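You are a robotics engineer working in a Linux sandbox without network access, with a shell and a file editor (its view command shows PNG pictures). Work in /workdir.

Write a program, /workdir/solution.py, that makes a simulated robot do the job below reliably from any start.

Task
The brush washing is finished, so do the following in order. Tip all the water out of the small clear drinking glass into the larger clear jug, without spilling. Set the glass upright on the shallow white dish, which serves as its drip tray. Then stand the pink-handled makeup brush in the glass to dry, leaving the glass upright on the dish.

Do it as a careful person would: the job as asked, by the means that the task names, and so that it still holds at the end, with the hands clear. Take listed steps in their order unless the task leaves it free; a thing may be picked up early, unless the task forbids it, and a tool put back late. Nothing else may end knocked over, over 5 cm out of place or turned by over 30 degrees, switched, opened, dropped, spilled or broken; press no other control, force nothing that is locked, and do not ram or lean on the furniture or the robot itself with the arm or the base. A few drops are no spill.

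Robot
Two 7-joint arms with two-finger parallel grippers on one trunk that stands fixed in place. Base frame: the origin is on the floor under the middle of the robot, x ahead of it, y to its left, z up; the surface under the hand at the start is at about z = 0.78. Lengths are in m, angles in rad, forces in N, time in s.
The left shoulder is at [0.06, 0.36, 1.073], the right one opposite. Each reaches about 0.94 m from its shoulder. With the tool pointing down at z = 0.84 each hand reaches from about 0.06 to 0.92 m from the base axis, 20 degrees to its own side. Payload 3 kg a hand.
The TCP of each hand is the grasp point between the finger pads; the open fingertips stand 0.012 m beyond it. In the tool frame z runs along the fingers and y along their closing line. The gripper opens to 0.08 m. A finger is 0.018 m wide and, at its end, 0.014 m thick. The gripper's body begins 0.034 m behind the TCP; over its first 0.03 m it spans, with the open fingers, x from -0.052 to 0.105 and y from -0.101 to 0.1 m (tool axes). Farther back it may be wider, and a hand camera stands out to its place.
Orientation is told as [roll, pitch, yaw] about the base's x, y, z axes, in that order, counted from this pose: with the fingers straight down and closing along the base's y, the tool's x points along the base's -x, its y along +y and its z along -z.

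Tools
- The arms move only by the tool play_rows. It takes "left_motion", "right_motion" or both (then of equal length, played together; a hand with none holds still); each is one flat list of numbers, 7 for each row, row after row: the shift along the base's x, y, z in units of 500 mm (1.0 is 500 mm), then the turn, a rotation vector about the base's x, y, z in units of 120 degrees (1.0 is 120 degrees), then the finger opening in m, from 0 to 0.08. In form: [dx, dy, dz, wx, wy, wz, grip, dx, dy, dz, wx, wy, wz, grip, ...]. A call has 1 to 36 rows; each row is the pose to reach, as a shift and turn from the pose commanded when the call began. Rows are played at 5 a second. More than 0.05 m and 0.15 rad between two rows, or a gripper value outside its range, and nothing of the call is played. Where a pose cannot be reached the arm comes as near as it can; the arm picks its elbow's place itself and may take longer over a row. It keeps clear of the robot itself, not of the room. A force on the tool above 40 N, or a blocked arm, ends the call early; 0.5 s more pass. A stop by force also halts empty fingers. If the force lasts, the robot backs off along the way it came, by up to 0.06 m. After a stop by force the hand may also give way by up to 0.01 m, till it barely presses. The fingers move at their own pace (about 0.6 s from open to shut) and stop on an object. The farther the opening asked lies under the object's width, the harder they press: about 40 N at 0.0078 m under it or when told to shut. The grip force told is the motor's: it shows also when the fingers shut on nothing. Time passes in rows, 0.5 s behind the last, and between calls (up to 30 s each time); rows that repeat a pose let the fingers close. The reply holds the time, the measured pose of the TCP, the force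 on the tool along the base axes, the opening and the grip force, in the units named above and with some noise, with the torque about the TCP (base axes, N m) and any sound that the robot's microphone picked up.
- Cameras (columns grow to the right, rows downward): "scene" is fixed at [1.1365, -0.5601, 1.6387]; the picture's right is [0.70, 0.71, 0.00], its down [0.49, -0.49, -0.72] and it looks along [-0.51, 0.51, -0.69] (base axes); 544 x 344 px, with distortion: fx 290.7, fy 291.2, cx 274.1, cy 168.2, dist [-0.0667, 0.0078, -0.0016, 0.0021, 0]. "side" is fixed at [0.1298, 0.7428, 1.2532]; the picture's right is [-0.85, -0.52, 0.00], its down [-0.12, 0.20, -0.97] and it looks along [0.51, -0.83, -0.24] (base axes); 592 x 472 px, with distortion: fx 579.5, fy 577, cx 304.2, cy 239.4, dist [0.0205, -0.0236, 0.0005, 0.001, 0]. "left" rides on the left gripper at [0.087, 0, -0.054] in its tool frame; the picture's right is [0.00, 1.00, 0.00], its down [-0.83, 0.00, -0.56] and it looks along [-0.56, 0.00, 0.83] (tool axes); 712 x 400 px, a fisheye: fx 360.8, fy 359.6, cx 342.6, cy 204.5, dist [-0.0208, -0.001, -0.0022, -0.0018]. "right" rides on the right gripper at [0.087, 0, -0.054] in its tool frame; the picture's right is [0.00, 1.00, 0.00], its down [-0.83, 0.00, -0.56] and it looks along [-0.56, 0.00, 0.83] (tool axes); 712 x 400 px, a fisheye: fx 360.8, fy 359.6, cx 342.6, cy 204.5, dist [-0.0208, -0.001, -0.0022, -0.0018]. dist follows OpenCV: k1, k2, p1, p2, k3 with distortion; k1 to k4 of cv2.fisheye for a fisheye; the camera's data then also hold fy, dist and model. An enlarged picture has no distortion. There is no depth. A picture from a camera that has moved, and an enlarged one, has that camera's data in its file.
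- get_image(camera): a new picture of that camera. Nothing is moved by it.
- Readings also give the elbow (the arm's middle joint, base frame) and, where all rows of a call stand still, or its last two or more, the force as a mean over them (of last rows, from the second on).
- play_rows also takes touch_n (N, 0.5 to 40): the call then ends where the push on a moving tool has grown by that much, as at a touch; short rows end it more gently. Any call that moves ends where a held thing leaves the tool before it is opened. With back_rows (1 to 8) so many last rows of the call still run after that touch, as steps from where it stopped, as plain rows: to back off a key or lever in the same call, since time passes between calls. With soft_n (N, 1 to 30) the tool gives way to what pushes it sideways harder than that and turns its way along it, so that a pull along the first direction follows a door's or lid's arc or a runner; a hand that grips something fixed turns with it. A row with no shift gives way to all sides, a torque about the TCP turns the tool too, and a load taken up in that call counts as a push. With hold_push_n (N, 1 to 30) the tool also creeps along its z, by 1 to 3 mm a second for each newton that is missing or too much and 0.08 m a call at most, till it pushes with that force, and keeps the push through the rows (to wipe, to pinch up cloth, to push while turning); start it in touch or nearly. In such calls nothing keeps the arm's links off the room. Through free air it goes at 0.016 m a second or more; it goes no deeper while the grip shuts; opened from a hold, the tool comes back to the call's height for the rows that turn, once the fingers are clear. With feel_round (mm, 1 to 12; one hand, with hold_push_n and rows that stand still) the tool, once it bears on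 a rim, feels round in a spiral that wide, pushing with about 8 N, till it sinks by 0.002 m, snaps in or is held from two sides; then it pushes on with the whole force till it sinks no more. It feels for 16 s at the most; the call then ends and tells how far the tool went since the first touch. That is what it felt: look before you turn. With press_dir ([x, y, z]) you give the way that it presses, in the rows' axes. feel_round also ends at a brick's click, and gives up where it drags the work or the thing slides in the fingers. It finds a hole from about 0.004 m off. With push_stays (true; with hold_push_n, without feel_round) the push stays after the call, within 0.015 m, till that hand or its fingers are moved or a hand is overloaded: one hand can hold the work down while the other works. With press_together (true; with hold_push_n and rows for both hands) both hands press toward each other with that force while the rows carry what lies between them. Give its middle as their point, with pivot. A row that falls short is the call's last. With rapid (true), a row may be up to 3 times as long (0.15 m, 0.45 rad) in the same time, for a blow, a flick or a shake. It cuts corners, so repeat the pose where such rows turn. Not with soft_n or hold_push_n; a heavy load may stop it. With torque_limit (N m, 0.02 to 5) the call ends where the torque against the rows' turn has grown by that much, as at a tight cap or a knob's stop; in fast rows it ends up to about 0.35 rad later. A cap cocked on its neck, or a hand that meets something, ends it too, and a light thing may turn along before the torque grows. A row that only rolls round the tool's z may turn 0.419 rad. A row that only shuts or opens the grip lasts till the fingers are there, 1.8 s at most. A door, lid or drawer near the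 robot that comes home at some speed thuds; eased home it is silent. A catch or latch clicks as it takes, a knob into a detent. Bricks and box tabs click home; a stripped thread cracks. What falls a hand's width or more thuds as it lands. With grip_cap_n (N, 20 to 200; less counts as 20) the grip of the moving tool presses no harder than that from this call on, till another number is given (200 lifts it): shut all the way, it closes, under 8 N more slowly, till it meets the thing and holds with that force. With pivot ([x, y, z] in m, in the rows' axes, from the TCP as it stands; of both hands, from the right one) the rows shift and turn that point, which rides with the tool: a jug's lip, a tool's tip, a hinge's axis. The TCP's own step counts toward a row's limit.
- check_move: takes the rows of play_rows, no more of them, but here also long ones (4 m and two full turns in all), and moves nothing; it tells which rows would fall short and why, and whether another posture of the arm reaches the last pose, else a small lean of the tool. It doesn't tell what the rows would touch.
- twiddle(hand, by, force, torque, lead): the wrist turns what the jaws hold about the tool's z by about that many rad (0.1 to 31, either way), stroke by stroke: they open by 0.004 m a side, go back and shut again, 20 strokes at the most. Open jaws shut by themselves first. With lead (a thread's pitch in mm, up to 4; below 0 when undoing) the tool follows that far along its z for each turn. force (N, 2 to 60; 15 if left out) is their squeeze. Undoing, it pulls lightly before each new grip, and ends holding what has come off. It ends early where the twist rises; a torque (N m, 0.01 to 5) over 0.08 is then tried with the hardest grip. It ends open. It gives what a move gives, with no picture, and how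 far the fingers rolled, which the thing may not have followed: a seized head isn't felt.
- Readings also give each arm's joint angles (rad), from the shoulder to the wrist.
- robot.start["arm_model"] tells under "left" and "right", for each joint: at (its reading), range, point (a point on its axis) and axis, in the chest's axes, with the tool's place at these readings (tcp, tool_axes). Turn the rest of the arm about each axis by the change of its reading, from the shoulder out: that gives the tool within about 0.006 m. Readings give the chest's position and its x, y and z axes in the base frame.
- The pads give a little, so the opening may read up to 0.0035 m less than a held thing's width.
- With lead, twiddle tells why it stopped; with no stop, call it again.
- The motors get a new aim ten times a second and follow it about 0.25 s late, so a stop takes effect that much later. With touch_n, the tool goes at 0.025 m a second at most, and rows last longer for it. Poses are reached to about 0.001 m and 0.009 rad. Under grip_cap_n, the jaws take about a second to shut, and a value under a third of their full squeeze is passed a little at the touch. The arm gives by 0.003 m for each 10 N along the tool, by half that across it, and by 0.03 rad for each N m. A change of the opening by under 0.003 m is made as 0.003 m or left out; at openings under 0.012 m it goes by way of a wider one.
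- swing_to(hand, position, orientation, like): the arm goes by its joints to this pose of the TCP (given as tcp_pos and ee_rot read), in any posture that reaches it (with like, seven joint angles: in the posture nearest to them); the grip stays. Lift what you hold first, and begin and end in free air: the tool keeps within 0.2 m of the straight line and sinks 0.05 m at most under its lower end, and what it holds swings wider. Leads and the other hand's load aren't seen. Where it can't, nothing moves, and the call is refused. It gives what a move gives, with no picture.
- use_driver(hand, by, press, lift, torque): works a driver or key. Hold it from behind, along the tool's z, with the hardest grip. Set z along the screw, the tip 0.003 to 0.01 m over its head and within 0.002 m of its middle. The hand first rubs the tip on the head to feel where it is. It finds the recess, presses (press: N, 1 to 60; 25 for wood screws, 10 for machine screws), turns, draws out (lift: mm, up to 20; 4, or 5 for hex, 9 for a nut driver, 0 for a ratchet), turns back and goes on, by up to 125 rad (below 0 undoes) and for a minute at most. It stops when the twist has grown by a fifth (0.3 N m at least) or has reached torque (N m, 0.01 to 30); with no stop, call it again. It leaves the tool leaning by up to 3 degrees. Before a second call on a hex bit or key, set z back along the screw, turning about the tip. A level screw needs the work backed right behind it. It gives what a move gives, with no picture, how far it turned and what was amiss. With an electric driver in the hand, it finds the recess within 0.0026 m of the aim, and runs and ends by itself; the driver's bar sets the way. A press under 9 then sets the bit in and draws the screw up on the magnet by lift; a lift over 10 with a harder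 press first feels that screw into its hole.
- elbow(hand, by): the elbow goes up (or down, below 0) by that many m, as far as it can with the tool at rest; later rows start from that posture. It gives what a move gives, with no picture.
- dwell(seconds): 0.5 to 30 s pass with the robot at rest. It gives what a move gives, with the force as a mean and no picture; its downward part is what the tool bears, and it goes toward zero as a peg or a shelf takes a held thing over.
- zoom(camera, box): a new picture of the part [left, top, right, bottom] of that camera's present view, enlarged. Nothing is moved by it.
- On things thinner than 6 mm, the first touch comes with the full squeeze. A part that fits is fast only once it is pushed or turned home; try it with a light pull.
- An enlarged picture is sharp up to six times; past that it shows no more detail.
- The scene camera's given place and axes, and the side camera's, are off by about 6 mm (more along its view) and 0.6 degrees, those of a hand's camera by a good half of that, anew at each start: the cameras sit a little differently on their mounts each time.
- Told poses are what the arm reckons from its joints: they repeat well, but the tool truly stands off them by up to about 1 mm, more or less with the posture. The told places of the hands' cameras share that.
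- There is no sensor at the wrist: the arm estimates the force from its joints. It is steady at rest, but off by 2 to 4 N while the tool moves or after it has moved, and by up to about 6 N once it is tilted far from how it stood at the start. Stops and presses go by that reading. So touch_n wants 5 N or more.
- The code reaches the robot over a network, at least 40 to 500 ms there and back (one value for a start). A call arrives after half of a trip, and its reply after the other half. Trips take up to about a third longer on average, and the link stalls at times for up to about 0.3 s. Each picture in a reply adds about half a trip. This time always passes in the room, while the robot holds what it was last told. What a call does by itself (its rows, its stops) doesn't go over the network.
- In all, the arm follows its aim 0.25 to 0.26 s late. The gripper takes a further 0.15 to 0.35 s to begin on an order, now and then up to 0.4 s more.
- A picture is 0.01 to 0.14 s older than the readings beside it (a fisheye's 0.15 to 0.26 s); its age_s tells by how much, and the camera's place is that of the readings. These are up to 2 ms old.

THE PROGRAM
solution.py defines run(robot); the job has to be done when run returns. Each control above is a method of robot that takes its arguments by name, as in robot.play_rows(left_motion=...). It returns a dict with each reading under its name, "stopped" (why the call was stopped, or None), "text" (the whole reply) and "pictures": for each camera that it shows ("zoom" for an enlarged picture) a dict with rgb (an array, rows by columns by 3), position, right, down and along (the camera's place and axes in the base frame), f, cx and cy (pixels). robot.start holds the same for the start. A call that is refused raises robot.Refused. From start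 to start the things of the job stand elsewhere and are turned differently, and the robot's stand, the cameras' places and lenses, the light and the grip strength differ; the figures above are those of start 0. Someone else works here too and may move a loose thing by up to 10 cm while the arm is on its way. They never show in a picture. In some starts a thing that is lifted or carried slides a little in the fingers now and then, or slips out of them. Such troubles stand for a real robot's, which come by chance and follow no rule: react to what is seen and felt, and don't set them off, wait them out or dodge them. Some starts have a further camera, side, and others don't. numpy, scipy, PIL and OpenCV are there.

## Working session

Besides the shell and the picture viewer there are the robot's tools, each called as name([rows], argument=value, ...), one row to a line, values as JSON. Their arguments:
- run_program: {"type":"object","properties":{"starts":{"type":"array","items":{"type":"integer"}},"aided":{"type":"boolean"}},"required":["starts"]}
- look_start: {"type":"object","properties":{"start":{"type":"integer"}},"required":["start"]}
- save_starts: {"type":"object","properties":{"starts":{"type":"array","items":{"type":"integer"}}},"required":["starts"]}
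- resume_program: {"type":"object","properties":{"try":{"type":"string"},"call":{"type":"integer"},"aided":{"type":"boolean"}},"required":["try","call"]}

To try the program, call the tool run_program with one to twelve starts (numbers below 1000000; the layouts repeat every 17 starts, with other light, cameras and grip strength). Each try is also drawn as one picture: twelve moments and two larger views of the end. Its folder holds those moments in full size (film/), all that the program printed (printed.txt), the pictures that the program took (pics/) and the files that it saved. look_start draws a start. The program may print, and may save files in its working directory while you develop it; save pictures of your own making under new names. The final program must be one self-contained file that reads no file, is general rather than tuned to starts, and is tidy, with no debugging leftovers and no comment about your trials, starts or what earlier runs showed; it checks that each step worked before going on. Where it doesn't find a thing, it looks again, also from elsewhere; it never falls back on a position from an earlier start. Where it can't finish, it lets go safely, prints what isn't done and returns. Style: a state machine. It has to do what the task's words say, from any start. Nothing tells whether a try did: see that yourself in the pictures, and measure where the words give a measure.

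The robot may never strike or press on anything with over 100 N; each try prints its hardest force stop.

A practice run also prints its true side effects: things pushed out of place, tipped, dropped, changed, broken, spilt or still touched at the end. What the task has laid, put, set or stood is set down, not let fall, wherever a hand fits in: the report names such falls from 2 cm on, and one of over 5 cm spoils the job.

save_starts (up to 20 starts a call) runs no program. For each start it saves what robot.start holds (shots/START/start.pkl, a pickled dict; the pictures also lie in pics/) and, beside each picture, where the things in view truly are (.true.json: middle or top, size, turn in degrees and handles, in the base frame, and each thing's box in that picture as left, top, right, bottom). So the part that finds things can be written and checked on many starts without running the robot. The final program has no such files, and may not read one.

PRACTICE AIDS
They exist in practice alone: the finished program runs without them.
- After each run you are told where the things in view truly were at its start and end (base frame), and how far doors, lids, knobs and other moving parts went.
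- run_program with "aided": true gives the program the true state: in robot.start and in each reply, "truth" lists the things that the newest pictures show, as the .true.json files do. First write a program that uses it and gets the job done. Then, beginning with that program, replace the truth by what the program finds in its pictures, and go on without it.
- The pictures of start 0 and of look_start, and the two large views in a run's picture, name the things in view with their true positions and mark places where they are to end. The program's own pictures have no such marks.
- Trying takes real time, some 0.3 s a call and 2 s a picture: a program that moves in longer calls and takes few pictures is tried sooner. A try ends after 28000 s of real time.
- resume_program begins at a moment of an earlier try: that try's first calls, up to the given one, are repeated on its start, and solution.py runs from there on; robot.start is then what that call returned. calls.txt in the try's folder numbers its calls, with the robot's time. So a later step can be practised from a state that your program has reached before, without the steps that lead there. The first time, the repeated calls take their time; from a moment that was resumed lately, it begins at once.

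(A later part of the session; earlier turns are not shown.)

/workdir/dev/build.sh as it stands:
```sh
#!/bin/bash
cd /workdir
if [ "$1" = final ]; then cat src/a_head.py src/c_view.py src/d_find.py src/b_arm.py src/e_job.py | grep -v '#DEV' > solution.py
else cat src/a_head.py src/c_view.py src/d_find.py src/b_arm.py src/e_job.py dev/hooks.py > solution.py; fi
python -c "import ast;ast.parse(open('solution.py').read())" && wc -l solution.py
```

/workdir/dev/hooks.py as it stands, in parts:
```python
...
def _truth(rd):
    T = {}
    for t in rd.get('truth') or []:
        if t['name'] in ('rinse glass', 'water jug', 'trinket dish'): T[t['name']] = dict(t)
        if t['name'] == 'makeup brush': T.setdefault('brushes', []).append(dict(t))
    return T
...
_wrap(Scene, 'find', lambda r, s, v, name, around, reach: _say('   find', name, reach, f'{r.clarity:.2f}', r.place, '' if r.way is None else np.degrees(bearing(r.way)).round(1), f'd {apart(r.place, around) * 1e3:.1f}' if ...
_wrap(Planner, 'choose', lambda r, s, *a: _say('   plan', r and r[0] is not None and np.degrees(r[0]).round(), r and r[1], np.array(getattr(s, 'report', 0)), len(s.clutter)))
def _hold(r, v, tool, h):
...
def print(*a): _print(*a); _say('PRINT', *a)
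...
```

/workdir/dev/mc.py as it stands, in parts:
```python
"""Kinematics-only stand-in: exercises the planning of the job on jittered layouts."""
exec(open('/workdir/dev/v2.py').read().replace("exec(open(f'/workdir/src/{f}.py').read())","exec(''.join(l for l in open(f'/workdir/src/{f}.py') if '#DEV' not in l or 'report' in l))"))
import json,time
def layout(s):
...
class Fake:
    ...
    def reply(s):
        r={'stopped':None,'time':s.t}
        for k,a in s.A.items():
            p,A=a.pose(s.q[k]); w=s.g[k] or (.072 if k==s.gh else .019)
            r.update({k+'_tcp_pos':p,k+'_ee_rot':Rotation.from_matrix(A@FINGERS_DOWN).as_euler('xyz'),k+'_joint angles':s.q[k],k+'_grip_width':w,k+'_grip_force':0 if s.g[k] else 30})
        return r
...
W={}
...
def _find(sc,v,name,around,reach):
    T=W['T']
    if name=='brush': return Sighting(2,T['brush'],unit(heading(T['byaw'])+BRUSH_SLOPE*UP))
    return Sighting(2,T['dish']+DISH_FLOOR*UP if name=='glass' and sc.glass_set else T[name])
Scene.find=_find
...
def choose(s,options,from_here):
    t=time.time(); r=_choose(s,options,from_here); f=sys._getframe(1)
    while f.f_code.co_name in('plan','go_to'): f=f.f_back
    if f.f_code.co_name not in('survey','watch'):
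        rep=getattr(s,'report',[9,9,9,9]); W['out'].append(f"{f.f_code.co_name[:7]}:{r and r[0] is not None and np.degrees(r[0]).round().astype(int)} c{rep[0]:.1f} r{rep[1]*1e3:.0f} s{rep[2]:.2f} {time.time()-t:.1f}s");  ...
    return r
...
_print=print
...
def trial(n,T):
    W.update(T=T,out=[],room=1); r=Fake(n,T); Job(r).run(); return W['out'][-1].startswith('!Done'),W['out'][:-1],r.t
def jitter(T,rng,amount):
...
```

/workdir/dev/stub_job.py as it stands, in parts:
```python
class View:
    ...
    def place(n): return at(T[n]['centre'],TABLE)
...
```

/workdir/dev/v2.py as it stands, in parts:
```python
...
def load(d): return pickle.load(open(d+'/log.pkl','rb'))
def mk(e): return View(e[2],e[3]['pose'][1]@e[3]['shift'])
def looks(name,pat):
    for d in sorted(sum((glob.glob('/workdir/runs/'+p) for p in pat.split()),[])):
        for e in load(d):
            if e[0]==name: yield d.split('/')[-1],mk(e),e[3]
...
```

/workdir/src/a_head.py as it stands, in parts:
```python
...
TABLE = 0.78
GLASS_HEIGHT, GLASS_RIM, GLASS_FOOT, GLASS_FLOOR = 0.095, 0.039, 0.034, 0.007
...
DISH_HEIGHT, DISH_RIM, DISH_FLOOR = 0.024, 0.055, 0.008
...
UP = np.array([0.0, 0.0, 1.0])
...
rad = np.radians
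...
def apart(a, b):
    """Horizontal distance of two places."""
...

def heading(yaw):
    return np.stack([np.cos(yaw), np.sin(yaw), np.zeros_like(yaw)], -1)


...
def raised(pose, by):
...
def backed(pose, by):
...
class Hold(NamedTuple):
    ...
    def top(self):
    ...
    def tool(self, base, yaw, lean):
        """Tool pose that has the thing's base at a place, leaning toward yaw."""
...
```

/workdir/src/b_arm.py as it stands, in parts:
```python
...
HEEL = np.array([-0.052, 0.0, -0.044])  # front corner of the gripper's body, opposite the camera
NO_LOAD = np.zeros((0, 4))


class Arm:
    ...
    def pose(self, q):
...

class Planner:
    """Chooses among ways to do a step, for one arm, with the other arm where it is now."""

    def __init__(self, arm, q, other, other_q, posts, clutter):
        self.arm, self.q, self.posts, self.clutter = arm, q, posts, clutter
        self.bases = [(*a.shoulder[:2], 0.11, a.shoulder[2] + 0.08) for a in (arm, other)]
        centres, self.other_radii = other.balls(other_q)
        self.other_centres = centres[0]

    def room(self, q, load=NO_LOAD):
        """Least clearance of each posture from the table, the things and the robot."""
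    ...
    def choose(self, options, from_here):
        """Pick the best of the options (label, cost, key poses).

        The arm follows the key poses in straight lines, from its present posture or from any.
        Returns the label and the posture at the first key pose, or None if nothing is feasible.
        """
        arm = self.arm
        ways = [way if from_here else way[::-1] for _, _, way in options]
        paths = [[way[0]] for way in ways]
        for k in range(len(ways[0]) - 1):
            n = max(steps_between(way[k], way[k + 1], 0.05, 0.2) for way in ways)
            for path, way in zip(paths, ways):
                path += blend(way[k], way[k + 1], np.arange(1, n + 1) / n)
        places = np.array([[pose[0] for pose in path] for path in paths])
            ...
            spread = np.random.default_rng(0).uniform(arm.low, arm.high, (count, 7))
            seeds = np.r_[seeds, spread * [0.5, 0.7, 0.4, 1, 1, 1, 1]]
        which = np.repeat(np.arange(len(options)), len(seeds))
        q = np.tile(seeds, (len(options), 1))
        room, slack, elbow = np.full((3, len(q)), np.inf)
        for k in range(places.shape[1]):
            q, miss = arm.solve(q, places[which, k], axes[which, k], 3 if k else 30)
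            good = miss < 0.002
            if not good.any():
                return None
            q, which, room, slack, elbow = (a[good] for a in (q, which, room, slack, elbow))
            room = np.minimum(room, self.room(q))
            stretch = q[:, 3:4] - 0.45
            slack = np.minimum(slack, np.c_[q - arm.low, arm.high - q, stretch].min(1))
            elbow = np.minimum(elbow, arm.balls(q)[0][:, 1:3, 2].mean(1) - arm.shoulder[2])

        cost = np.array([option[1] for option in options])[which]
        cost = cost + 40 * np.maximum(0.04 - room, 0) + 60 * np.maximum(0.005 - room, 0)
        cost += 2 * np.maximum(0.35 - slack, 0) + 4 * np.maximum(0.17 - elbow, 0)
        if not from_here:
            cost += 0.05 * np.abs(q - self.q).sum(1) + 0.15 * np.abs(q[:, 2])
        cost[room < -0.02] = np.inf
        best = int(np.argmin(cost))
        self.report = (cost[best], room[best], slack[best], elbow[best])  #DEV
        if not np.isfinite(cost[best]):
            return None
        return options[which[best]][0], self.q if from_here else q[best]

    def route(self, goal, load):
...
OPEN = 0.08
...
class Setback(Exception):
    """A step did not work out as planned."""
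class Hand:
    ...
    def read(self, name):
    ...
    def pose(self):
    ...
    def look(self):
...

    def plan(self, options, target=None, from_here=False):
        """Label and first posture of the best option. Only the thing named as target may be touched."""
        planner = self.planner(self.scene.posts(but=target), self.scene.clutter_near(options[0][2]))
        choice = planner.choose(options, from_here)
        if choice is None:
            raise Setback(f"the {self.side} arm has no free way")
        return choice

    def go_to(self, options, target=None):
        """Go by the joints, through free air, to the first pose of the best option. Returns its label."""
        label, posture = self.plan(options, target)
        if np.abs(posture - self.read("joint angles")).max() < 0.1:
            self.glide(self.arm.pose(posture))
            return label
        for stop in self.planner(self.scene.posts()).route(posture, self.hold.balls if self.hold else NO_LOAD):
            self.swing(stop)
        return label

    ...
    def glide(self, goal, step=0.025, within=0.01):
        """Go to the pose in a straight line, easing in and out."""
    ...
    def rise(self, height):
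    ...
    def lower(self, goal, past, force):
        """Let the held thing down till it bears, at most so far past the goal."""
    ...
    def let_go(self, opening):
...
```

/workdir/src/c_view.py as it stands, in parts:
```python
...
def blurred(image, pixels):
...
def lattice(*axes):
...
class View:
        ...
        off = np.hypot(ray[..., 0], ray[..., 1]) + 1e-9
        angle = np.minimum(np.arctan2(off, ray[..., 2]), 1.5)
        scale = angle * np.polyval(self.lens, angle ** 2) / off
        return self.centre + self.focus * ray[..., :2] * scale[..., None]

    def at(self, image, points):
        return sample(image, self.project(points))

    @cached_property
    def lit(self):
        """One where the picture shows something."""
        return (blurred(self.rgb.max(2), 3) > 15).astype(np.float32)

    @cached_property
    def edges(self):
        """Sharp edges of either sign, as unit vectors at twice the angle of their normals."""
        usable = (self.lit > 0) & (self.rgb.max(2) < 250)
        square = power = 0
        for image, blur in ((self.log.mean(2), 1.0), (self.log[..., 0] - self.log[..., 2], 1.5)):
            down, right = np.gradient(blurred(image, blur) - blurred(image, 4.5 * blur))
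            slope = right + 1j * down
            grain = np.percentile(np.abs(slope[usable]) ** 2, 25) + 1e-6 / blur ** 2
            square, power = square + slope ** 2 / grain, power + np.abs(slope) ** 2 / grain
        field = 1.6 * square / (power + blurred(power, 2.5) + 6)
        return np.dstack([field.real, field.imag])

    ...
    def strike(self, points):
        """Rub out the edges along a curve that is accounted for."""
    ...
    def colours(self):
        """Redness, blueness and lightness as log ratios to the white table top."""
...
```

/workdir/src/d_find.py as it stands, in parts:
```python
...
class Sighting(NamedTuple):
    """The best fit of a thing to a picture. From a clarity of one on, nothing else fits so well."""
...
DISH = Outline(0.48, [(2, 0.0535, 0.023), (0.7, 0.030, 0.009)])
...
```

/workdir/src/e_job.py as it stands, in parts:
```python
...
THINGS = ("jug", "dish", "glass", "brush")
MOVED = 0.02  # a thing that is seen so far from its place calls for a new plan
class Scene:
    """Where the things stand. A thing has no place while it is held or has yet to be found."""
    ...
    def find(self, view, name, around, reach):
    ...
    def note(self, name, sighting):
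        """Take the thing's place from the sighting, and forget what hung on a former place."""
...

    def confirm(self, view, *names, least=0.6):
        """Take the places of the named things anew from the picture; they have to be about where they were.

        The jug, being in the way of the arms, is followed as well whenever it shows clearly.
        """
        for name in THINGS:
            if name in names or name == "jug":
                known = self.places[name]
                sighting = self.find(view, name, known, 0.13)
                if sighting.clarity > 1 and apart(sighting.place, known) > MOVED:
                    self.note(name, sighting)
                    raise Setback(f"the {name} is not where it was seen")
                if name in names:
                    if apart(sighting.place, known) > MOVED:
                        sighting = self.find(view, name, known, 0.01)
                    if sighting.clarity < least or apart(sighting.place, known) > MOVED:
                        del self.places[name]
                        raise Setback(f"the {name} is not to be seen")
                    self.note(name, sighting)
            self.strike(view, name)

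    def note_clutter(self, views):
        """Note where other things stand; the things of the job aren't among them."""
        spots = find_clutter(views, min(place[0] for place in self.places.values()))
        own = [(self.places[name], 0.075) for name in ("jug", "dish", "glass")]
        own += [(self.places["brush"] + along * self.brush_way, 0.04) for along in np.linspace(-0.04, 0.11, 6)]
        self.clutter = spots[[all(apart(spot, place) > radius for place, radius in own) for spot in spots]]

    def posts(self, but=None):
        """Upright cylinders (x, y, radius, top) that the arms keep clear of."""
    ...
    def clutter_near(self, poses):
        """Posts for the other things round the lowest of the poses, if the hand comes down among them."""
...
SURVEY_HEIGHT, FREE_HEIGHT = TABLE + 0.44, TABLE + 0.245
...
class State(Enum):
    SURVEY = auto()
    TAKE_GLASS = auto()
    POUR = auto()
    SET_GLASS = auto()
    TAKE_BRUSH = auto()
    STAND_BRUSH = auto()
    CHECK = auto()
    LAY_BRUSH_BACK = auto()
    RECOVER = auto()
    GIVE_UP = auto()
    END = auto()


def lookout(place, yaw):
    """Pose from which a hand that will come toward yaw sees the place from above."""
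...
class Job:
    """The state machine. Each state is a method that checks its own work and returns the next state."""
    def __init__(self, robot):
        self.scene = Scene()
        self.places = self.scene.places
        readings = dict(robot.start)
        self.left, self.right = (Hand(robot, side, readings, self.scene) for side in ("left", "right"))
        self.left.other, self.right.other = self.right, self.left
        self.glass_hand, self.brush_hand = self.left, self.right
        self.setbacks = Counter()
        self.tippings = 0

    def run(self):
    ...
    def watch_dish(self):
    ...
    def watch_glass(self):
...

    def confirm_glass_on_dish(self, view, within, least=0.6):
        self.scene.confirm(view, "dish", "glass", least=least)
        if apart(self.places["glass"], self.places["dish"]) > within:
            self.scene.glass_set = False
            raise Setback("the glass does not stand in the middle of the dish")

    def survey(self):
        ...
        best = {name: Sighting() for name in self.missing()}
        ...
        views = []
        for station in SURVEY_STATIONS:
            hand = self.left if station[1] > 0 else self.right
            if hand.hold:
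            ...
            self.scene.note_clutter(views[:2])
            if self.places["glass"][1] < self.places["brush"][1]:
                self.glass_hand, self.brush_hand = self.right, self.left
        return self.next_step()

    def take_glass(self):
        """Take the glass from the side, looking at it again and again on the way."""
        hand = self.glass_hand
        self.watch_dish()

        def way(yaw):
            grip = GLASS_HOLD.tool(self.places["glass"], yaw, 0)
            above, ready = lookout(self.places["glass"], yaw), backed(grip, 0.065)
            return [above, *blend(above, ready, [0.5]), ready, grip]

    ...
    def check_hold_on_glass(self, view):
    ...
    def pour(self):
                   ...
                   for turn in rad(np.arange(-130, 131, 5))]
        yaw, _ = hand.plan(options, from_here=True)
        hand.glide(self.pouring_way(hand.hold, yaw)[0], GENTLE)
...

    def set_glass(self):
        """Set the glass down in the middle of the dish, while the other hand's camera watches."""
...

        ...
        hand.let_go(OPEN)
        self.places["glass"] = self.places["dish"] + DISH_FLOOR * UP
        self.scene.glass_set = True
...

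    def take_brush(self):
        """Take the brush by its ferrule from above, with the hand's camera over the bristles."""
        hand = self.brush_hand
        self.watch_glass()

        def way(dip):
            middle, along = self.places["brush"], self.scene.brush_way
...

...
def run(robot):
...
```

View /tmp/a.png

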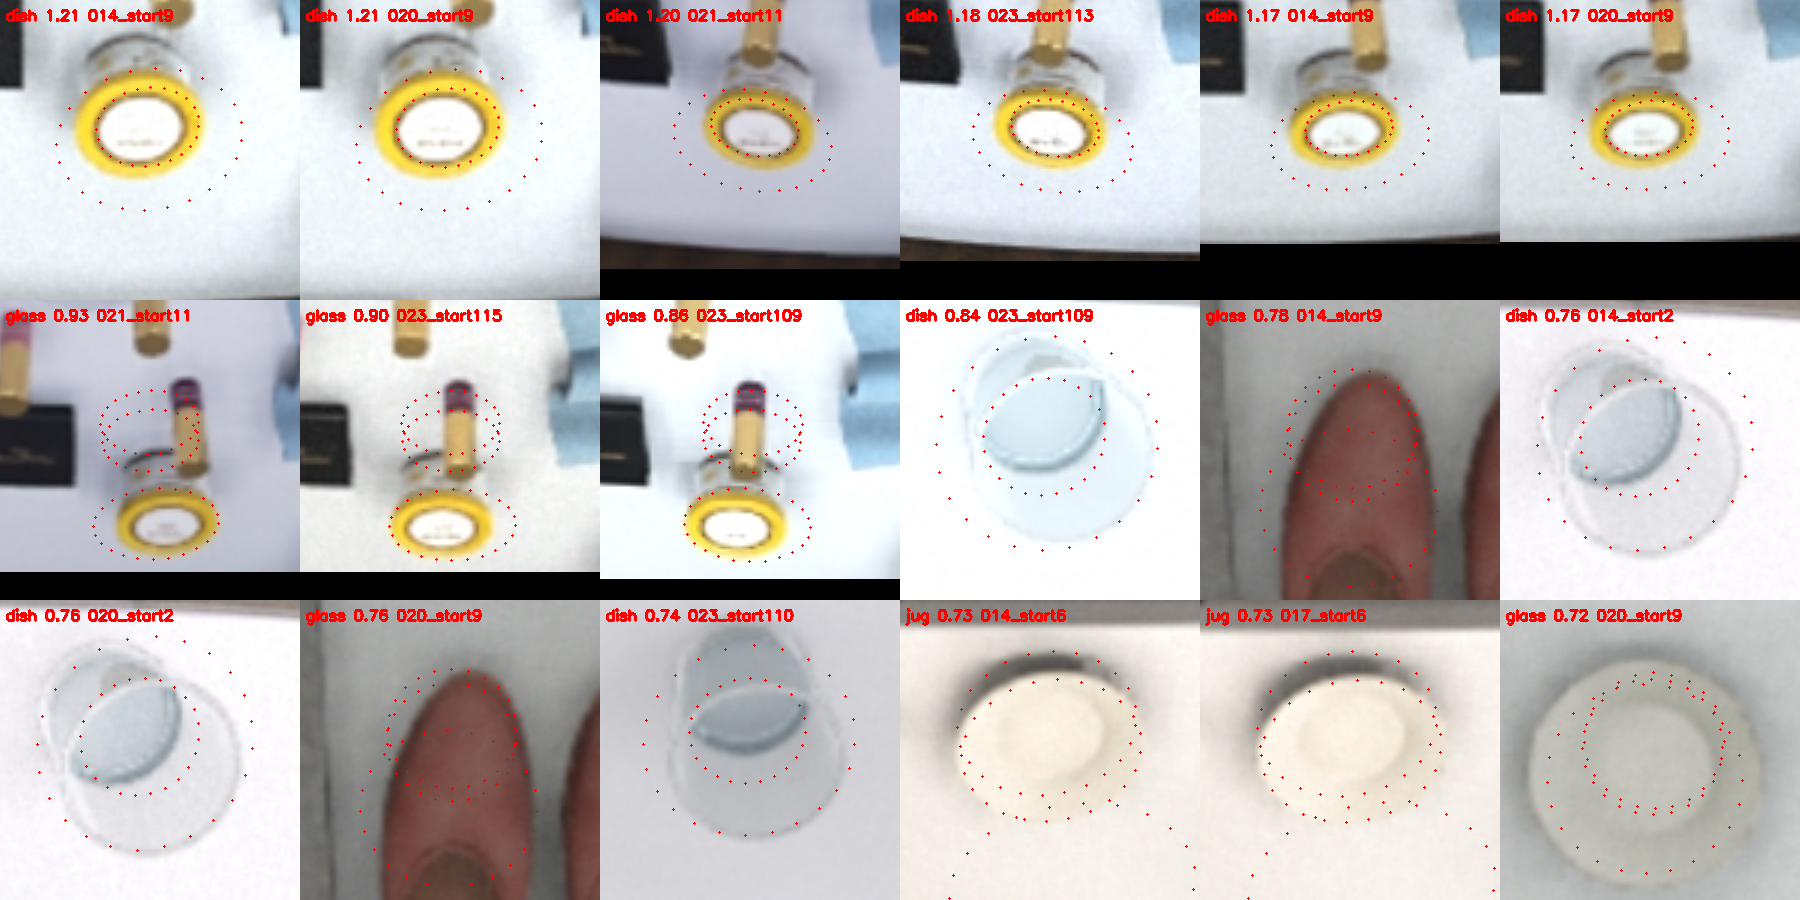

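```bash
cd /workdir; export OMP_NUM_THREADS=1 OPENBLAS_NUM_THREADS=1; cp -r src /tmp/src_old; python - <<'E'
s=open('src/c_view.py').read()
s=s.replace('''        """Sharp edges of either sign, as unit vectors at twice the angle of their normals."""
''','''        """Sharp edges of colourless things, as unit vectors at twice the angle of their normals."""
''')
s=s.replace('''        field = 1.6 * square / (power + blurred(power, 2.5) + 6)
''','''        gaudy = ndimage.binary_dilation(self.chroma > 0.5, iterations=3)
        field = 1.6 * square / (power + blurred(power, 2.5) + 6) * ~gaudy
''')
s=s.replace('''    @cached_property
    def bare(self):
        """One where the picture looks like the bare table top."""
        redness, blueness, lightness = np.moveaxis(blurred(self.colours, 1.5), 2, 0)
        return ((np.hypot(redness, blueness) < 0.09) & (lightness > -0.45)).astype(np.float32)
''','''    @cached_property
    def chroma(self):
        return np.linalg.norm(blurred(self.colours[..., :2], 1.5), axis=2)

    @cached_property
    def bare(self):
        """One where the picture looks like the bare table top."""
        return ((self.chroma < 0.09) & (blurred(self.colours[..., 2], 1.5) > -0.45)).astype(np.float32)
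''')
open('src/c_view.py','w').write(s)
E
cat > dev/falsefit.py <<'E'
exec(open('/workdir/dev/v2.py').read())
import re,json
def truth(s):
    T={}
    for f in glob.glob(f'/workdir/shots/{s%17}/pics/*.true.json'):
        t=json.load(open(f)); t=t if isinstance(t,list) else t['things']
        for x in t:
            n={'trinket dish':'dish','rinse glass':'glass','water jug':'jug'}.get(x['name'])
            if n: T[n]=np.array(x['centre'])-(.0135*heading(rad(x['yaw'])) if n=='jug' else 0)
    return T
F=[];B={}
for d in sorted(sum((glob.glob('/workdir/runs/'+p) for p in sys.argv[1:]),[])):
    s=int(d.split('start')[1]); T=truth(s); sc=Scene()
    for e in load(d):
        if not e[0].startswith('survey'): break
        v=mk(e); st=e[3]['pose'][0][:2]
        for n in THINGS[:3]:
            r=sc.find(v,n,st+(.14,0),.38)
            if apart(r.place,T[n])>.025: F.append((round(r.clarity,2),n,d[14:],e[0],r.place[:2]))
            else:
                B.setdefault(n,{}).setdefault(d.split('/')[-1],[]).append(round(r.clarity,2))
                if r.clarity>.8: sc.note(n,r)
            sc.strike(v,n)
for k,v in B.items(): print(k,len(v),sorted((max(x),n[4:]) for n,x in v.items())[:6])
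F.sort(key=lambda f:-f[0])
for f in F[:6]: print(f)
E
python dev/falsefit.py '023_*' > /tmp/m1.txt & python dev/falsefit.py '020_*' '021_*' > /tmp/m2.txt; wait; cat /tmp/m1.txt /tmp/m2.txt
```

```text
jug 10 [(1.27, 'start118'), (1.31, 'start102'), (1.31, 'start112'), (1.35, 'start110'), (1.35, 'start113'), (1.4, 'start105')]
glass 10 [(0.99, 'start113'), (1.04, 'start118'), (1.1, 'start102'), (1.1, 'start112'), (1.12, 'start105'), (1.12, 'start117')]
dish 10 [(1.26, 'start114'), (1.33, 'start102'), (1.38, 'start112'), (1.39, 'start110'), (1.4, 'start113'), (1.46, 'start105')]
(0.84, 'dish', '023_start109', 'survey_L1', array([0.5764, 0.3249]))
(0.74, 'dish', '023_start110', 'survey_L1', array([0.6718, 0.2926]))
(0.7, 'dish', '023_start102', 'survey_L1', array([0.9552, 0.4206]))
(0.7, 'dish', '023_start113', 'survey_L3', array([0.9952, 0.1961]))
(0.68, 'jug', '023_start113', 'survey_R4', array([ 0.6095, -0.1896]))
(0.66, 'glass', '023_start115', 'survey_R1', array([ 0.6174, -0.1349]))
jug 12 [(1.17, 'start16'), (1.2, 'start1'), (1.21, 'start14'), (1.3, 'start2'), (1.31, 'start8'), (1.41, 'start10')]
dish 12 [(1.25, 'start16'), (1.26, 'start1'), (1.26, 'start8'), (1.35, 'start2'), (1.35, 'start4'), (1.42, 'start5')]
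glass 12 [(1.02, 'start13'), (1.03, 'start1'), (1.08, 'start16'), (1.1, 'start11'), (1.11, 'start4'), (1.12, 'start8')]
(0.89, 'dish', '020_start9', 'survey_L1', array([0.8094, 0.3025]))
(0.76, 'dish', '020_start2', 'survey_L1', array([0.5768, 0.3724]))
(0.76, 'glass', '020_start9', 'survey_R1', array([ 0.6381, -0.2461]))
(0.72, 'glass', '020_start9', 'survey_R2', array([ 0.3405, -0.2586]))
(0.7, 'dish', '020_start9', 'survey_L2', array([ 0.6488, -0.1455]))
(0.69, 'dish', '021_start7', 'survey_L1', array([0.5781, 0.3273]))
```

```bash
cd /workdir; export OMP_NUM_THREADS=1 OPENBLAS_NUM_THREADS=1; cat > /tmp/t.py <<'E'
__name__='x'
exec(open('/workdir/dev/mc.py').read())
for s in range(17):
    T=layout(s); ref=None
    for f in glob.glob(f'/workdir/shots/{s}/pics/*.true.json'):
        t=json.load(open(f)); t=t if isinstance(t,list) else t['things']
        for x in t:
            if x['name']=='makeup brush' and abs(x['yaw']-176)<1 and x['centre'][1]>-.2: ref=np.array(x['centre'][:2])
    off=ref-[.89,-.08] if ref is not None else np.zeros(2)
    b=T['brush']+.0385*heading(T['byaw'])
    _print(s,off.round(2),*[(p[:2]-off).round(2) for p in (T['glass'],T['jug']+.0135*heading(T['jyaw']),T['dish'],b)],'dish reach',round(apart(T['dish'],(.06,.36)),2),'dish-jug',round(apart(T['dish'],T['jug']),2),'glass reach R',round(apart(T['glass'],(.06,-.36)),2))
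E
python /tmp/t.py
```

```text
0 [0. 0.] [0.7  0.26] [0.7  0.08] [ 0.58 -0.17] [ 0.69 -0.43] dish reach 0.74 dish-jug 0.27 glass reach R 0.9
1 [0. 0.] [0.73 0.44] [0.72 0.05] [ 0.63 -0.16] [ 0.81 -0.24] dish reach 0.77 dish-jug 0.22 glass reach R 1.05
2 [0. 0.] [0.56 0.36] [0.67 0.08] [ 0.59 -0.18] [ 0.76 -0.31] dish reach 0.75 dish-jug 0.28 glass reach R 0.88
3 [0. 0.] [0.65 0.28] [0.63 0.1 ] [ 0.59 -0.11] [ 0.62 -0.36] dish reach 0.71 dish-jug 0.2 glass reach R 0.87
4 [0. 0.] [0.72 0.46] [0.59 0.09] [ 0.6 -0.2] [ 0.59 -0.44] dish reach 0.78 dish-jug 0.29 glass reach R 1.05
5 [0. 0.] [0.76 0.38] [0.64 0.08] [ 0.6  -0.14] [ 0.65 -0.28] dish reach 0.73 dish-jug 0.23 glass reach R 1.02
6 [0. 0.] [0.68 0.25] [0.7  0.02] [ 0.63 -0.18] [ 0.63 -0.35] dish reach 0.78 dish-jug 0.2 glass reach R 0.87
7 [0. 0.] [0.56 0.32] [ 0.68 -0.01] [ 0.66 -0.25] [ 0.7  -0.56] dish reach 0.86 dish-jug 0.25 glass reach R 0.85
8 [0. 0.] [0.65 0.29] [0.6  0.02] [ 0.72 -0.24] [ 0.64 -0.41] dish reach 0.89 dish-jug 0.27 glass reach R 0.88
9 [-0.25  0.05] [0.77 0.41] [0.61 0.08] [ 0.6  -0.31] [ 0.56 -0.48] dish reach 0.69 dish-jug 0.39 glass reach R 0.94
10 [0. 0.] [0.68 0.3 ] [0.64 0.11] [ 0.61 -0.08] [ 0.57 -0.28] dish reach 0.7 dish-jug 0.2 glass reach R 0.91
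11 [0. 0.] [0.76 0.24] [0.64 0.06] [ 0.61 -0.18] [ 0.68 -0.37] dish reach 0.77 dish-jug 0.24 glass reach R 0.92
12 [0. 0.] [0.66 0.29] [0.7  0.09] [ 0.74 -0.12] [ 0.74 -0.32] dish reach 0.83 dish-jug 0.21 glass reach R 0.88
13 [0. 0.] [0.74 0.26] [0.59 0.08] [ 0.65 -0.11] [ 0.74 -0.27] dish reach 0.76 dish-jug 0.2 glass reach R 0.92
14 [0. 0.] [0.74 0.32] [0.74 0.03] [ 0.63 -0.14] [ 0.81 -0.28] dish reach 0.76 dish-jug 0.21 glass reach R 0.96
15 [0. 0.] [0.62 0.34] [0.57 0.15] [ 0.57 -0.04] [ 0.61 -0.38] dish reach 0.65 dish-jug 0.19 glass reach R 0.9
16 [0. 0.] [0.74 0.45] [0.72 0.05] [ 0.65 -0.18] [ 0.68 -0.45] dish reach 0.8 dish-jug 0.23 glass reach R 1.05
```

```bash
cd /workdir; export OMP_NUM_THREADS=1 OPENBLAS_NUM_THREADS=1; python - <<'E'
def sub(s, old, new):
    assert s.count(old) == 1, (s.count(old), old)
    return s.replace(old, new)
def between(s, a, b): return s[s.index(a):s.index(b, s.index(a))]
s=open('src/b_arm.py').read()
s=sub(s,'''class Planner:
''','''class Choice(NamedTuple):
    """A way to do a step: its least clearance, its label and the arm's posture at its first pose."""
    room: float = -np.inf
    label: float = None
    posture: np.ndarray = None


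class Planner:
''')
s=sub(s,'''        The arm follows the key poses in straight lines, from its present posture or from any.
        Returns the label and the posture at the first key pose, or None if nothing is feasible.
''','''        The arm follows the key poses in straight lines, from its present posture or from any.
''')
s=sub(s,'''            if not good.any():
                return None
''','''            if not good.any():
                return Choice()
''')
s=sub(s,'''        cost[room < -0.02] = np.inf
''','''        cost[room < LEAST_ROOM] = np.inf
''')
s=sub(s,'''        if not np.isfinite(cost[best]):
            return None
        return options[which[best]][0], self.q if from_here else q[best]
''','''        return Choice(room[best], options[which[best]][0], self.q if from_here else q[best])
''')
s=sub(s,'''NO_LOAD = np.zeros((0, 4))
''','''NO_LOAD = np.zeros((0, 4))
LEAST_ROOM = -0.02  # the balls and the obstacles are drawn generously
''')
s=sub(s,between(s,'    def plan(self, options','        if np.abs(posture - self.read'),'''    def weigh(self, options, target=None, from_here=False):
        """The best of the options. Only the thing named as target may be touched."""
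        planner = self.planner(self.scene.posts(but=target), self.scene.clutter_near(options[0][2]))
        return planner.choose(options, from_here)

    def plan(self, options, target=None, from_here=False):
        choice = self.weigh(options, target, from_here)
        if choice.room < LEAST_ROOM:
            raise Setback(f"the {self.side} arm has no free way")
        return choice

    def go_to(self, options, target=None):
        """Go by the joints, through free air, to the first pose of the best option. Returns its label."""
        _, label, posture = self.plan(options, target)
''')
s=s.replace("    label: float = None\n","    label: object = None\n")
open('src/b_arm.py','w').write(s)

s=open('src/e_job.py').read()
s=sub(s,between(s,'    def confirm(self, view','    def note_clutter'),'''    def follow(self, view, name):
        """Raise the alarm if the picture clearly shows the thing at another place."""
        sighting = self.find(view, name, self.places[name], 0.13)
        if sighting.clarity > 1 and apart(sighting.place, self.places[name]) > MOVED:
            self.note(name, sighting)
            raise Setback(f"the {name} is not where it was seen")
        return sighting

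    def confirm(self, view, *names, least=0.5):
        """Take the places of the named things anew from the picture; they have to be about where they were."""
        for name in THINGS:
            if name in names:
                known, sighting = self.places[name], self.follow(view, name)
                if apart(sighting.place, known) > MOVED:
                    sighting = self.find(view, name, known, 0.01)
                if sighting.clarity < least or apart(sighting.place, known) > MOVED:
                    del self.places[name]
                    raise Setback(f"the {name} is not to be seen")
                self.note(name, sighting)
            elif name == "jug":
                self.follow(view, name)
            self.strike(view, name)

    def along_brush(self):
        return [self.places["brush"] + along * self.brush_way for along in np.linspace(-0.04, 0.11, 6)]

''')
s=sub(s,'''        own += [(self.places["brush"] + along * self.brush_way, 0.04) for along in np.linspace(-0.04, 0.11, 6)]
        self.clutter = spots[[all(apart(spot, place) > radius for place, radius in own) for spot in spots]]
''','''        self.clutter = clear_of(spots, own + [(place, 0.04) for place in self.along_brush()])

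    def free_spots(self, former):
        """Places with room to set the glass down, in the span of the other things and its former place."""
        places = np.array([former, *self.places.values()])
        (front, right, _), (back, left, _) = places.min(0), places.max(0)
        spots = lattice(np.arange(front, back, 0.03), np.arange(right, left, 0.03), [TABLE]).reshape(-1, 3)
        taken = [(self.places["jug"], 0.17), (self.places["dish"], 0.14)]
        taken += [(place, 0.15) for place in self.along_brush()] + [(place, 0.1) for place in self.clutter]
        return clear_of(spots, taken)
''')
s=sub(s,'''    SET_GLASS = auto()
''','''    PASS_GLASS = auto()
    SET_GLASS = auto()
''')
s=sub(s,'''        self.glass_hand, self.brush_hand = self.left, self.right
        self.setbacks = Counter()
        self.tippings = 0
''','''        self.brush_hand = self.right
        self.setbacks = Counter()
        self.tippings = 0
        self.glass_passed = False

    @property
    def glass_hand(self):
        return self.brush_hand.other

    def hand_near(self, place):
        return self.left if place[1] > 0 else self.right
''')
s=sub(s,"hand = self.left if station[1] > 0 else self.right","hand = self.hand_near(station)")
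s=sub(s,'''            if self.places["glass"][1] < self.places["brush"][1]:
                self.glass_hand, self.brush_hand = self.right, self.left
''','''            self.brush_hand = self.hand_near(self.places["glass"]).other
''')
s=sub(s,"within, least=0.6):","within, least=0.5):")
s=sub(s,"yaw, _ = hand.plan(options, from_here=True)","yaw = hand.plan(options, from_here=True).label")
s=sub(s,between(s,'    def set_glass(self):','        self.places["glass"] = self.places["dish"] + DISH'),'''    def setting_way(self, floor, rim, yaw):
        """The glass comes down on its front edge, leaning enough for the heel to clear a rim so high."""
        hold = self.glass_hand.hold
        wanting = rim + 0.003 - (HEEL - hold.base) @ hold.up
        lean = np.clip(wanting / (GLASS_FOOT + DISH_RIM), 0, rad(12))
        down = hold.tool(floor + GLASS_FOOT * np.sin(lean) * UP, yaw, lean)
        away = backed(down, 0.065)
        return [lookout(floor, yaw), raised(down, 0.04), down, away, raised(away, 0.17)]

    def pass_glass(self):
        """Set the empty glass down on the table, for the other hand to take it on to the dish."""
        hand = self.glass_hand
        self.glass_passed = True
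        spots = sorted(self.scene.free_spots(hand.taken_at[0]), key=lambda spot: apart(spot, hand.other.arm.shoulder))
        if not spots:
            raise Setback("there is no free place for the glass")
        spot, yaw = hand.go_to([((spot, yaw), 5 * apart(spot, hand.other.arm.shoulder), self.setting_way(spot, 0, yaw))
                                for spot in spots[:12] for yaw in hand.sign * rad(np.arange(-80, 41, 15))])
        self.check_hold_on_glass(hand.look())
        hand.glide(self.setting_way(spot, 0, yaw)[1])
        self.check_hold_on_glass(hand.look())
        hand.lower(self.setting_way(spot, 0, yaw)[2], 0.006, 10)
        hand.let_go(OPEN)
        self.places["glass"], self.brush_hand = spot, hand
        hand.rise(FREE_HEIGHT)
        return State.TAKE_GLASS

    def set_glass(self):
        """Set the glass down in the middle of the dish, while the other hand's camera watches."""
        hand, watcher = self.glass_hand, self.brush_hand
        self.watch_dish()
        self.scene.confirm(watcher.look(), "dish")

        def way(yaw):
            return self.setting_way(self.places["dish"] + DISH_FLOOR * UP, DISH_HEIGHT - DISH_FLOOR, yaw)

        yaws = hand.sign * rad(np.arange(-110, 61, 10))
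        options = [(yaw, 0.1 * abs(yaw + hand.sign * rad(10)), way(yaw)) for yaw in yaws]
        if not self.glass_passed and (self.setbacks[State.SET_GLASS] > 2 or hand.weigh(options).room < 0):
            return State.PASS_GLASS
        yaw = hand.go_to(options)
        view = hand.look()
        self.check_hold_on_glass(view)
        self.scene.confirm(view, "dish")
        hand.glide(way(yaw)[1])
        self.check_hold_on_glass(hand.look())
        self.scene.follow(watcher.look(), "dish")
        hand.lower(way(yaw)[2], 0.006, 10)
        hand.let_go(OPEN)
''')
s=sub(s,'''        hand = self.brush_hand
        self.watch_glass()

        def way(dip):''','''        hand = self.brush_hand = self.hand_near(self.places["brush"])
        self.watch_glass()

        def way(dip):''')
open('src/e_job.py','w').write(s)
s=open('src/a_head.py').read()
s=sub(s,'''def heading(yaw):''','''def clear_of(spots, discs):
    """Those of the spots that lie outside all of the discs (middle, radius)."""
    return spots[[all(apart(spot, middle) > radius for middle, radius in discs) for spot in spots]]


def heading(yaw):''')
open('src/a_head.py','w').write(s)

h=open('dev/hooks.py').read()
h=sub(h,"r and r[0] is not None and np.degrees(r[0]).round(), r and r[1],","r.label if not isinstance(r.label, float) else np.degrees(r.label).round(), r.posture,")
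open('dev/hooks.py','w').write(h)
m=open('dev/mc.py').read()
m=sub(m,"in('plan','go_to')","in('plan','go_to','weigh')")
m=sub(m,"{r and r[0] is not None and np.degrees(r[0]).round().astype(int)}","{np.degrees(r.label).round().astype(int) if isinstance(r.label,float) else r.label and (r.label[0][:2].round(2).tolist(),round(np.degrees(r.label[1])))}")
m=sub(m,"rep[1] if r else 1","r.room")
m=sub(m,"w=s.g[k] or (.072 if k==s.gh else .019)","w=s.g[k] or (.072 if k==W['job'].glass_hand.side else .019)")
m=sub(m,"Job(r).run();","W['job']=Job(r); W['job'].run();")
m=sub(m,"    return Sighting(2,T['dish']+DISH_FLOOR*UP if","    if name=='glass' and sc.poured and not sc.glass_set and 'glass' in sc.places: return Sighting(2,sc.places['glass'])\n    return Sighting(2,T['dish']+DISH_FLOOR*UP if")
open('dev/mc.py','w').write(m)
E
dev/build.sh; (timeout 500 python dev/mc.py 1 0.05 "[8,7,8,12,13,10]*6" > /tmp/m1.txt 2>&1 &  timeout 500 python dev/mc.py 2 0.05 "[8,7,8,15,5,9]*6" > /tmp/m2.txt 2>&1; wait) ; cat /tmp/m1.txt /tmp/m2.txt | cut -c1-330 | sed 's/take_gl[^|]*| pour[^|]*| //'
```

```text
1386 solution.py
8 False t66 set_gla:10 c4.3 r-8 s0.23 | pass_gl:([0.59, 0.14], -80) c3.8 r98 s0.72 | take_gl:110 cinf r-98 s0.69 | !TAKE_GLASS: the right arm has no free
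      {'jug': [0.592, -0.042], 'dish': [0.735, -0.203], 'glass': [0.656, 0.267], 'brush': [0.654, -0.373]} [ 150. -166.] True
8 True t140 set_gla:None c9.0 r9000 s9.00 | pass_gl:([0.61, -0.17], -5) c3.5 r43 s0.74 | take_gl:50 c0.4 r86 s0.46 | set_gla:30 c0.2 r47 s0.35 | take_br:100 c0.2 r128 s0.43 | stand_b:-14 c0.3 r88 s0.50
      {'jug': [0.645, 0.024], 'dish': [0.758, -0.283], 'glass': [0.665, 0.285], 'brush': [0.612, -0.353]} [-166. -147.] True
12 True t132 set_gla:10 c3.1 r-3 s0.55 | pass_gl:([0.68, -0.21], -20) c4.2 r35 s0.46 | take_gl:40 c0.3 r101 s0.38 | set_gla:50 c0.3 r67 s0.59 | take_br:90 c0.7 r42 s0.81 | stand_b:50 c0.4 r60 s0.71
      {'jug': [0.686, 0.112], 'dish': [0.786, -0.094], 'glass': [0.683, 0.308], 'brush': [0.769, -0.386]} [-38. -76.] False
10 False t63 set_gla:10 c2.6 r-3 s0.75 | pass_gl:([0.34, 0.27], -80) c4.9 r20 s0.06 | take_gl:110 cinf r-123 s0.87 | !TAKE_GLASS: the right arm has no free
      {'jug': [0.395, 0.101], 'dish': [0.418, -0.085], 'glass': [0.417, 0.288], 'brush': [0.336, -0.215]} [-111.  165.] False
8 False t66 set_gla:None c9.0 r9000 s9.00 | pass_gl:([0.58, 0.13], -80) c3.8 r93 s0.69 | take_gl:110 cinf r-99 s0.73 | !TAKE_GLASS: the right arm has no free
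      {'jug': [0.583, -0.047], 'dish': [0.715, -0.283], 'glass': [0.621, 0.263], 'brush': [0.603, -0.411]} [ 53. -84.] True
12 False t65 set_gla:10 c3.0 r-3 s0.59 | pass_gl:([0.66, 0.24], -65) c4.4 r92 s0.78 | take_gl:100 cinf r-108 s0.33 | !TAKE_GLASS: the right arm has no free
      {'jug': [0.756, 0.08], 'dish': [0.765, -0.106], 'glass': [0.668, 0.304], 'brush': [0.721, -0.327]} [116. 118.] False
13 False t65 set_gla:10 c2.7 r-3 s0.82 | pass_gl:([0.67, 0.24], -65) c4.4 r76 s0.81 | take_gl:100 cinf r-98 s0.29 | !TAKE_GLASS: the right arm has no free
      {'jug': [0.644, 0.068], 'dish': [0.647, -0.116], 'glass': [0.723, 0.29], 'brush': [0.655, -0.304]} [-137. -102.] True
7 True t133 set_gla:10 c3.0 r-3 s0.57 | pass_gl:([0.57, -0.29], -20) c3.3 r45 s0.66 | take_gl:50 c0.4 r101 s0.35 | set_gla:40 c0.2 r45 s0.39 | take_br:90 c0.9 r166 s0.55 | stand_b:55 c0.6 r56 s0.75
      {'jug': [0.62, 0.011], 'dish': [0.678, -0.196], 'glass': [0.574, 0.312], 'brush': [0.707, -0.593]} [-96. -35.] True
13 True t97 set_gla:0 c2.3 r1 s0.76 | take_br:100 c0.1 r115 s1.00 | stand_b:45 c0.4 r50 s0.44
      {'jug': [0.639, 0.098], 'dish': [0.659, -0.085], 'glass': [0.787, 0.304], 'brush': [0.731, -0.283]} [-141. -122.] True
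10 False t65 set_gla:0 c2.3 r-0 s0.74 | pass_gl:([0.55, 0.25], -80) c4.1 r90 s0.63 | take_gl:110 cinf r-82 s0.62 | !TAKE_GLASS: the right arm has no free
      {'jug': [0.643, 0.106], 'dish': [0.645, -0.078], 'glass': [0.651, 0.333], 'brush': [0.546, -0.29]} [-141.  -11.] True
8 True t137 set_gla:10 c3.2 r-3 s0.38 | pass_gl:([0.56, -0.21], -5) c3.6 r29 s0.78 | take_gl:60 c0.5 r102 s0.37 | set_gla:40 c0.2 r83 s0.44 | take_br:100 c0.2 r94 s0.41 | stand_b:33 c0.3 r72 s0.44
      {'jug': [0.556, -0.013], 'dish': [0.707, -0.213], 'glass': [0.67, 0.329], 'brush': [0.638, -0.364]} [ 101. -174.] True
8 False t66 set_gla:None c9.0 r9000 s9.00 | pass_gl:([0.58, 0.14], -80) c3.8 r98 s0.69 | take_gl:110 cinf r-99 s0.70 | !TAKE_GLASS: the right arm has no free
      {'jug': [0.583, -0.035], 'dish': [0.758, -0.254], 'glass': [0.662, 0.293], 'brush': [0.67, -0.398]} [-36. 117.] True
bad 7 of 36
8 True t135 set_gla:10 c3.0 r-3 s0.58 | pass_gl:([0.52, -0.19], -5) c3.3 r30 s0.87 | take_gl:70 c0.5 r102 s0.36 | set_gla:40 c0.2 r63 s0.39 | take_br:100 c1.4 r21 s0.38 | stand_b:-6 c0.5 r47 s0.40
      {'jug': [0.52, 0.041], 'dish': [0.662, -0.205], 'glass': [0.577, 0.31], 'brush': [0.534, -0.372]} [ 6. 34.] False
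8 False t66 set_gla:10 c4.0 r-3 s0.09 | pass_gl:([0.57, 0.14], -80) c3.8 r99 s0.66 | take_gl:110 cinf r-88 s0.72 | !TAKE_GLASS: the right arm has no free
      {'jug': [0.592, -0.044], 'dish': [0.709, -0.232], 'glass': [0.618, 0.26], 'brush': [0.574, -0.395]} [-34. 171.] True
8 True t135 set_gla:10 c3.7 r-3 s0.20 | pass_gl:([0.61, -0.16], 10) c4.0 r28 s0.74 | take_gl:50 c0.4 r72 s0.44 | set_gla:40 c0.2 r55 s0.44 | take_br:100 c0.2 r126 s0.42 | stand_b:-7 c0.3 r41 s0.49
      {'jug': [0.605, 0.014], 'dish': [0.74, -0.199], 'glass': [0.621, 0.256], 'brush': [0.609, -0.367]} [  71. -149.] True
15 False t64 set_gla:10 c3.2 r-9 s0.87 | pass_gl:([0.54, 0.31], -80) c4.2 r87 s0.67 | take_gl:110 cinf r-108 s0.50 | !TAKE_GLASS: the right arm has no free
      {'jug': [0.538, 0.119], 'dish': [0.566, -0.062], 'glass': [0.637, 0.382], 'brush': [0.539, -0.383]} [76. 86.] False
8 True t139 set_gla:10 c3.6 r-3 s0.21 | pass_gl:([0.57, -0.22], -5) c3.2 r51 s0.75 | take_gl:50 c0.5 r102 s0.32 | set_gla:40 c0.2 r81 s0.45 | take_br:80 c1.8 r27 s0.28 | stand_b:42 c0.4 r106 s0.49
      {'jug': [0.571, 0.004], 'dish': [0.713, -0.222], 'glass': [0.69, 0.276], 'brush': [0.635, -0.402]} [-164.   44.] True
8 False t65 set_gla:0 c4.3 r-11 s0.24 | pass_gl:([0.62, 0.15], -80) c4.0 r96 s0.81 | take_gl:110 cinf r-83 s0.59 | !TAKE_GLASS: the right arm has no free
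      {'jug': [0.641, -0.038], 'dish': [0.714, -0.244], 'glass': [0.668, 0.276], 'brush': [0.619, -0.417]} [-100.  142.] True
8 False t65 set_gla:0 c3.7 r-3 s0.27 | pass_gl:([0.64, 0.22], -80) c4.2 r95 s0.91 | take_gl:110 cinf r-91 s0.36 | !TAKE_GLASS: the right arm has no free
      {'jug': [0.64, 0.027], 'dish': [0.742, -0.211], 'glass': [0.683, 0.288], 'brush': [0.651, -0.413]} [-128.   70.] True
8 True t143 set_gla:None c9.0 r9000 s9.00 | pass_gl:([0.56, -0.15], 10) c3.2 r39 s0.82 | take_gl:60 c0.5 r101 s0.38 | set_gla:30 c0.2 r48 s0.34 | take_br:90 c0.9 r34 s0.37 | stand_b:37 c0.4 r79 s0.59
      {'jug': [0.562, 0.045], 'dish': [0.756, -0.273], 'glass': [0.654, 0.294], 'brush': [0.601, -0.386]} [15. 65.] True
8 True t135 set_gla:None c9.0 r9000 s9.00 | pass_gl:([0.56, 0.19], -80) c3.9 r99 s0.63 | take_gl:20 c2.9 r-5 s0.48 | set_gla:-20 c0.5 r35 s0.48 | take_br:80 c2.1 r10 s0.35 | stand_b:37 c0.3 r83 s0.47
      {'jug': [0.562, -0.002], 'dish': [0.752, -0.276], 'glass': [0.652, 0.253], 'brush': [0.598, -0.347]} [-47.  75.] True
15 False t64 set_gla:10 c2.6 r-3 s0.82 | pass_gl:([0.53, 0.33], -80) c4.3 r86 s0.68 | take_gl:110 cinf r-93 s0.46 | !TAKE_GLASS: the right arm has no free
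      {'jug': [0.526, 0.138], 'dish': [0.612, -0.029], 'glass': [0.579, 0.337], 'brush': [0.57, -0.386]} [116.  81.] True
8 True t136 set_gla:None c9.0 r9000 s9.00 | pass_gl:([0.64, -0.17], 10) c3.7 r40 s0.66 | take_gl:50 c0.4 r71 s0.52 | set_gla:40 c0.2 r46 s0.55 | take_br:100 c0.2 r89 s0.46 | stand_b:28 c0.3 r86 s0.49
      {'jug': [0.644, 0.037], 'dish': [0.751, -0.266], 'glass': [0.696, 0.278], 'brush': [0.656, -0.346]} [ 151. -179.] True
8 True t129 set_gla:-100 c2.4 r-1 s0.89 | pass_gl:([0.35, -0.22], -20) c3.4 r5 s0.75 | take_gl:110 c0.7 r86 s0.37 | set_gla:70 c0.3 r38 s0.32 | take_br:100 c0.7 r41 s0.15 | stand_b:76 c0.6 r90 s0.40
      {'jug': [0.348, 0.025], 'dish': [0.493, -0.235], 'glass': [0.435, 0.288], 'brush': [0.362, -0.401]} [-81.  24.] False
15 True t131 set_gla:10 c2.5 r-3 s0.56 | pass_gl:([0.32, -0.16], -35) c3.2 r13 s0.40 | take_gl:110 c1.0 r81 s0.25 | set_gla:100 c0.2 r40 s0.41 | take_br:100 c0.7 r60 s0.16 | stand_b:94 c0.5 r95 s0.36
      {'jug': [0.322, 0.165], 'dish': [0.401, -0.029], 'glass': [0.457, 0.369], 'brush': [0.357, -0.399]} [-131.   24.] True
bad 5 of 36
```

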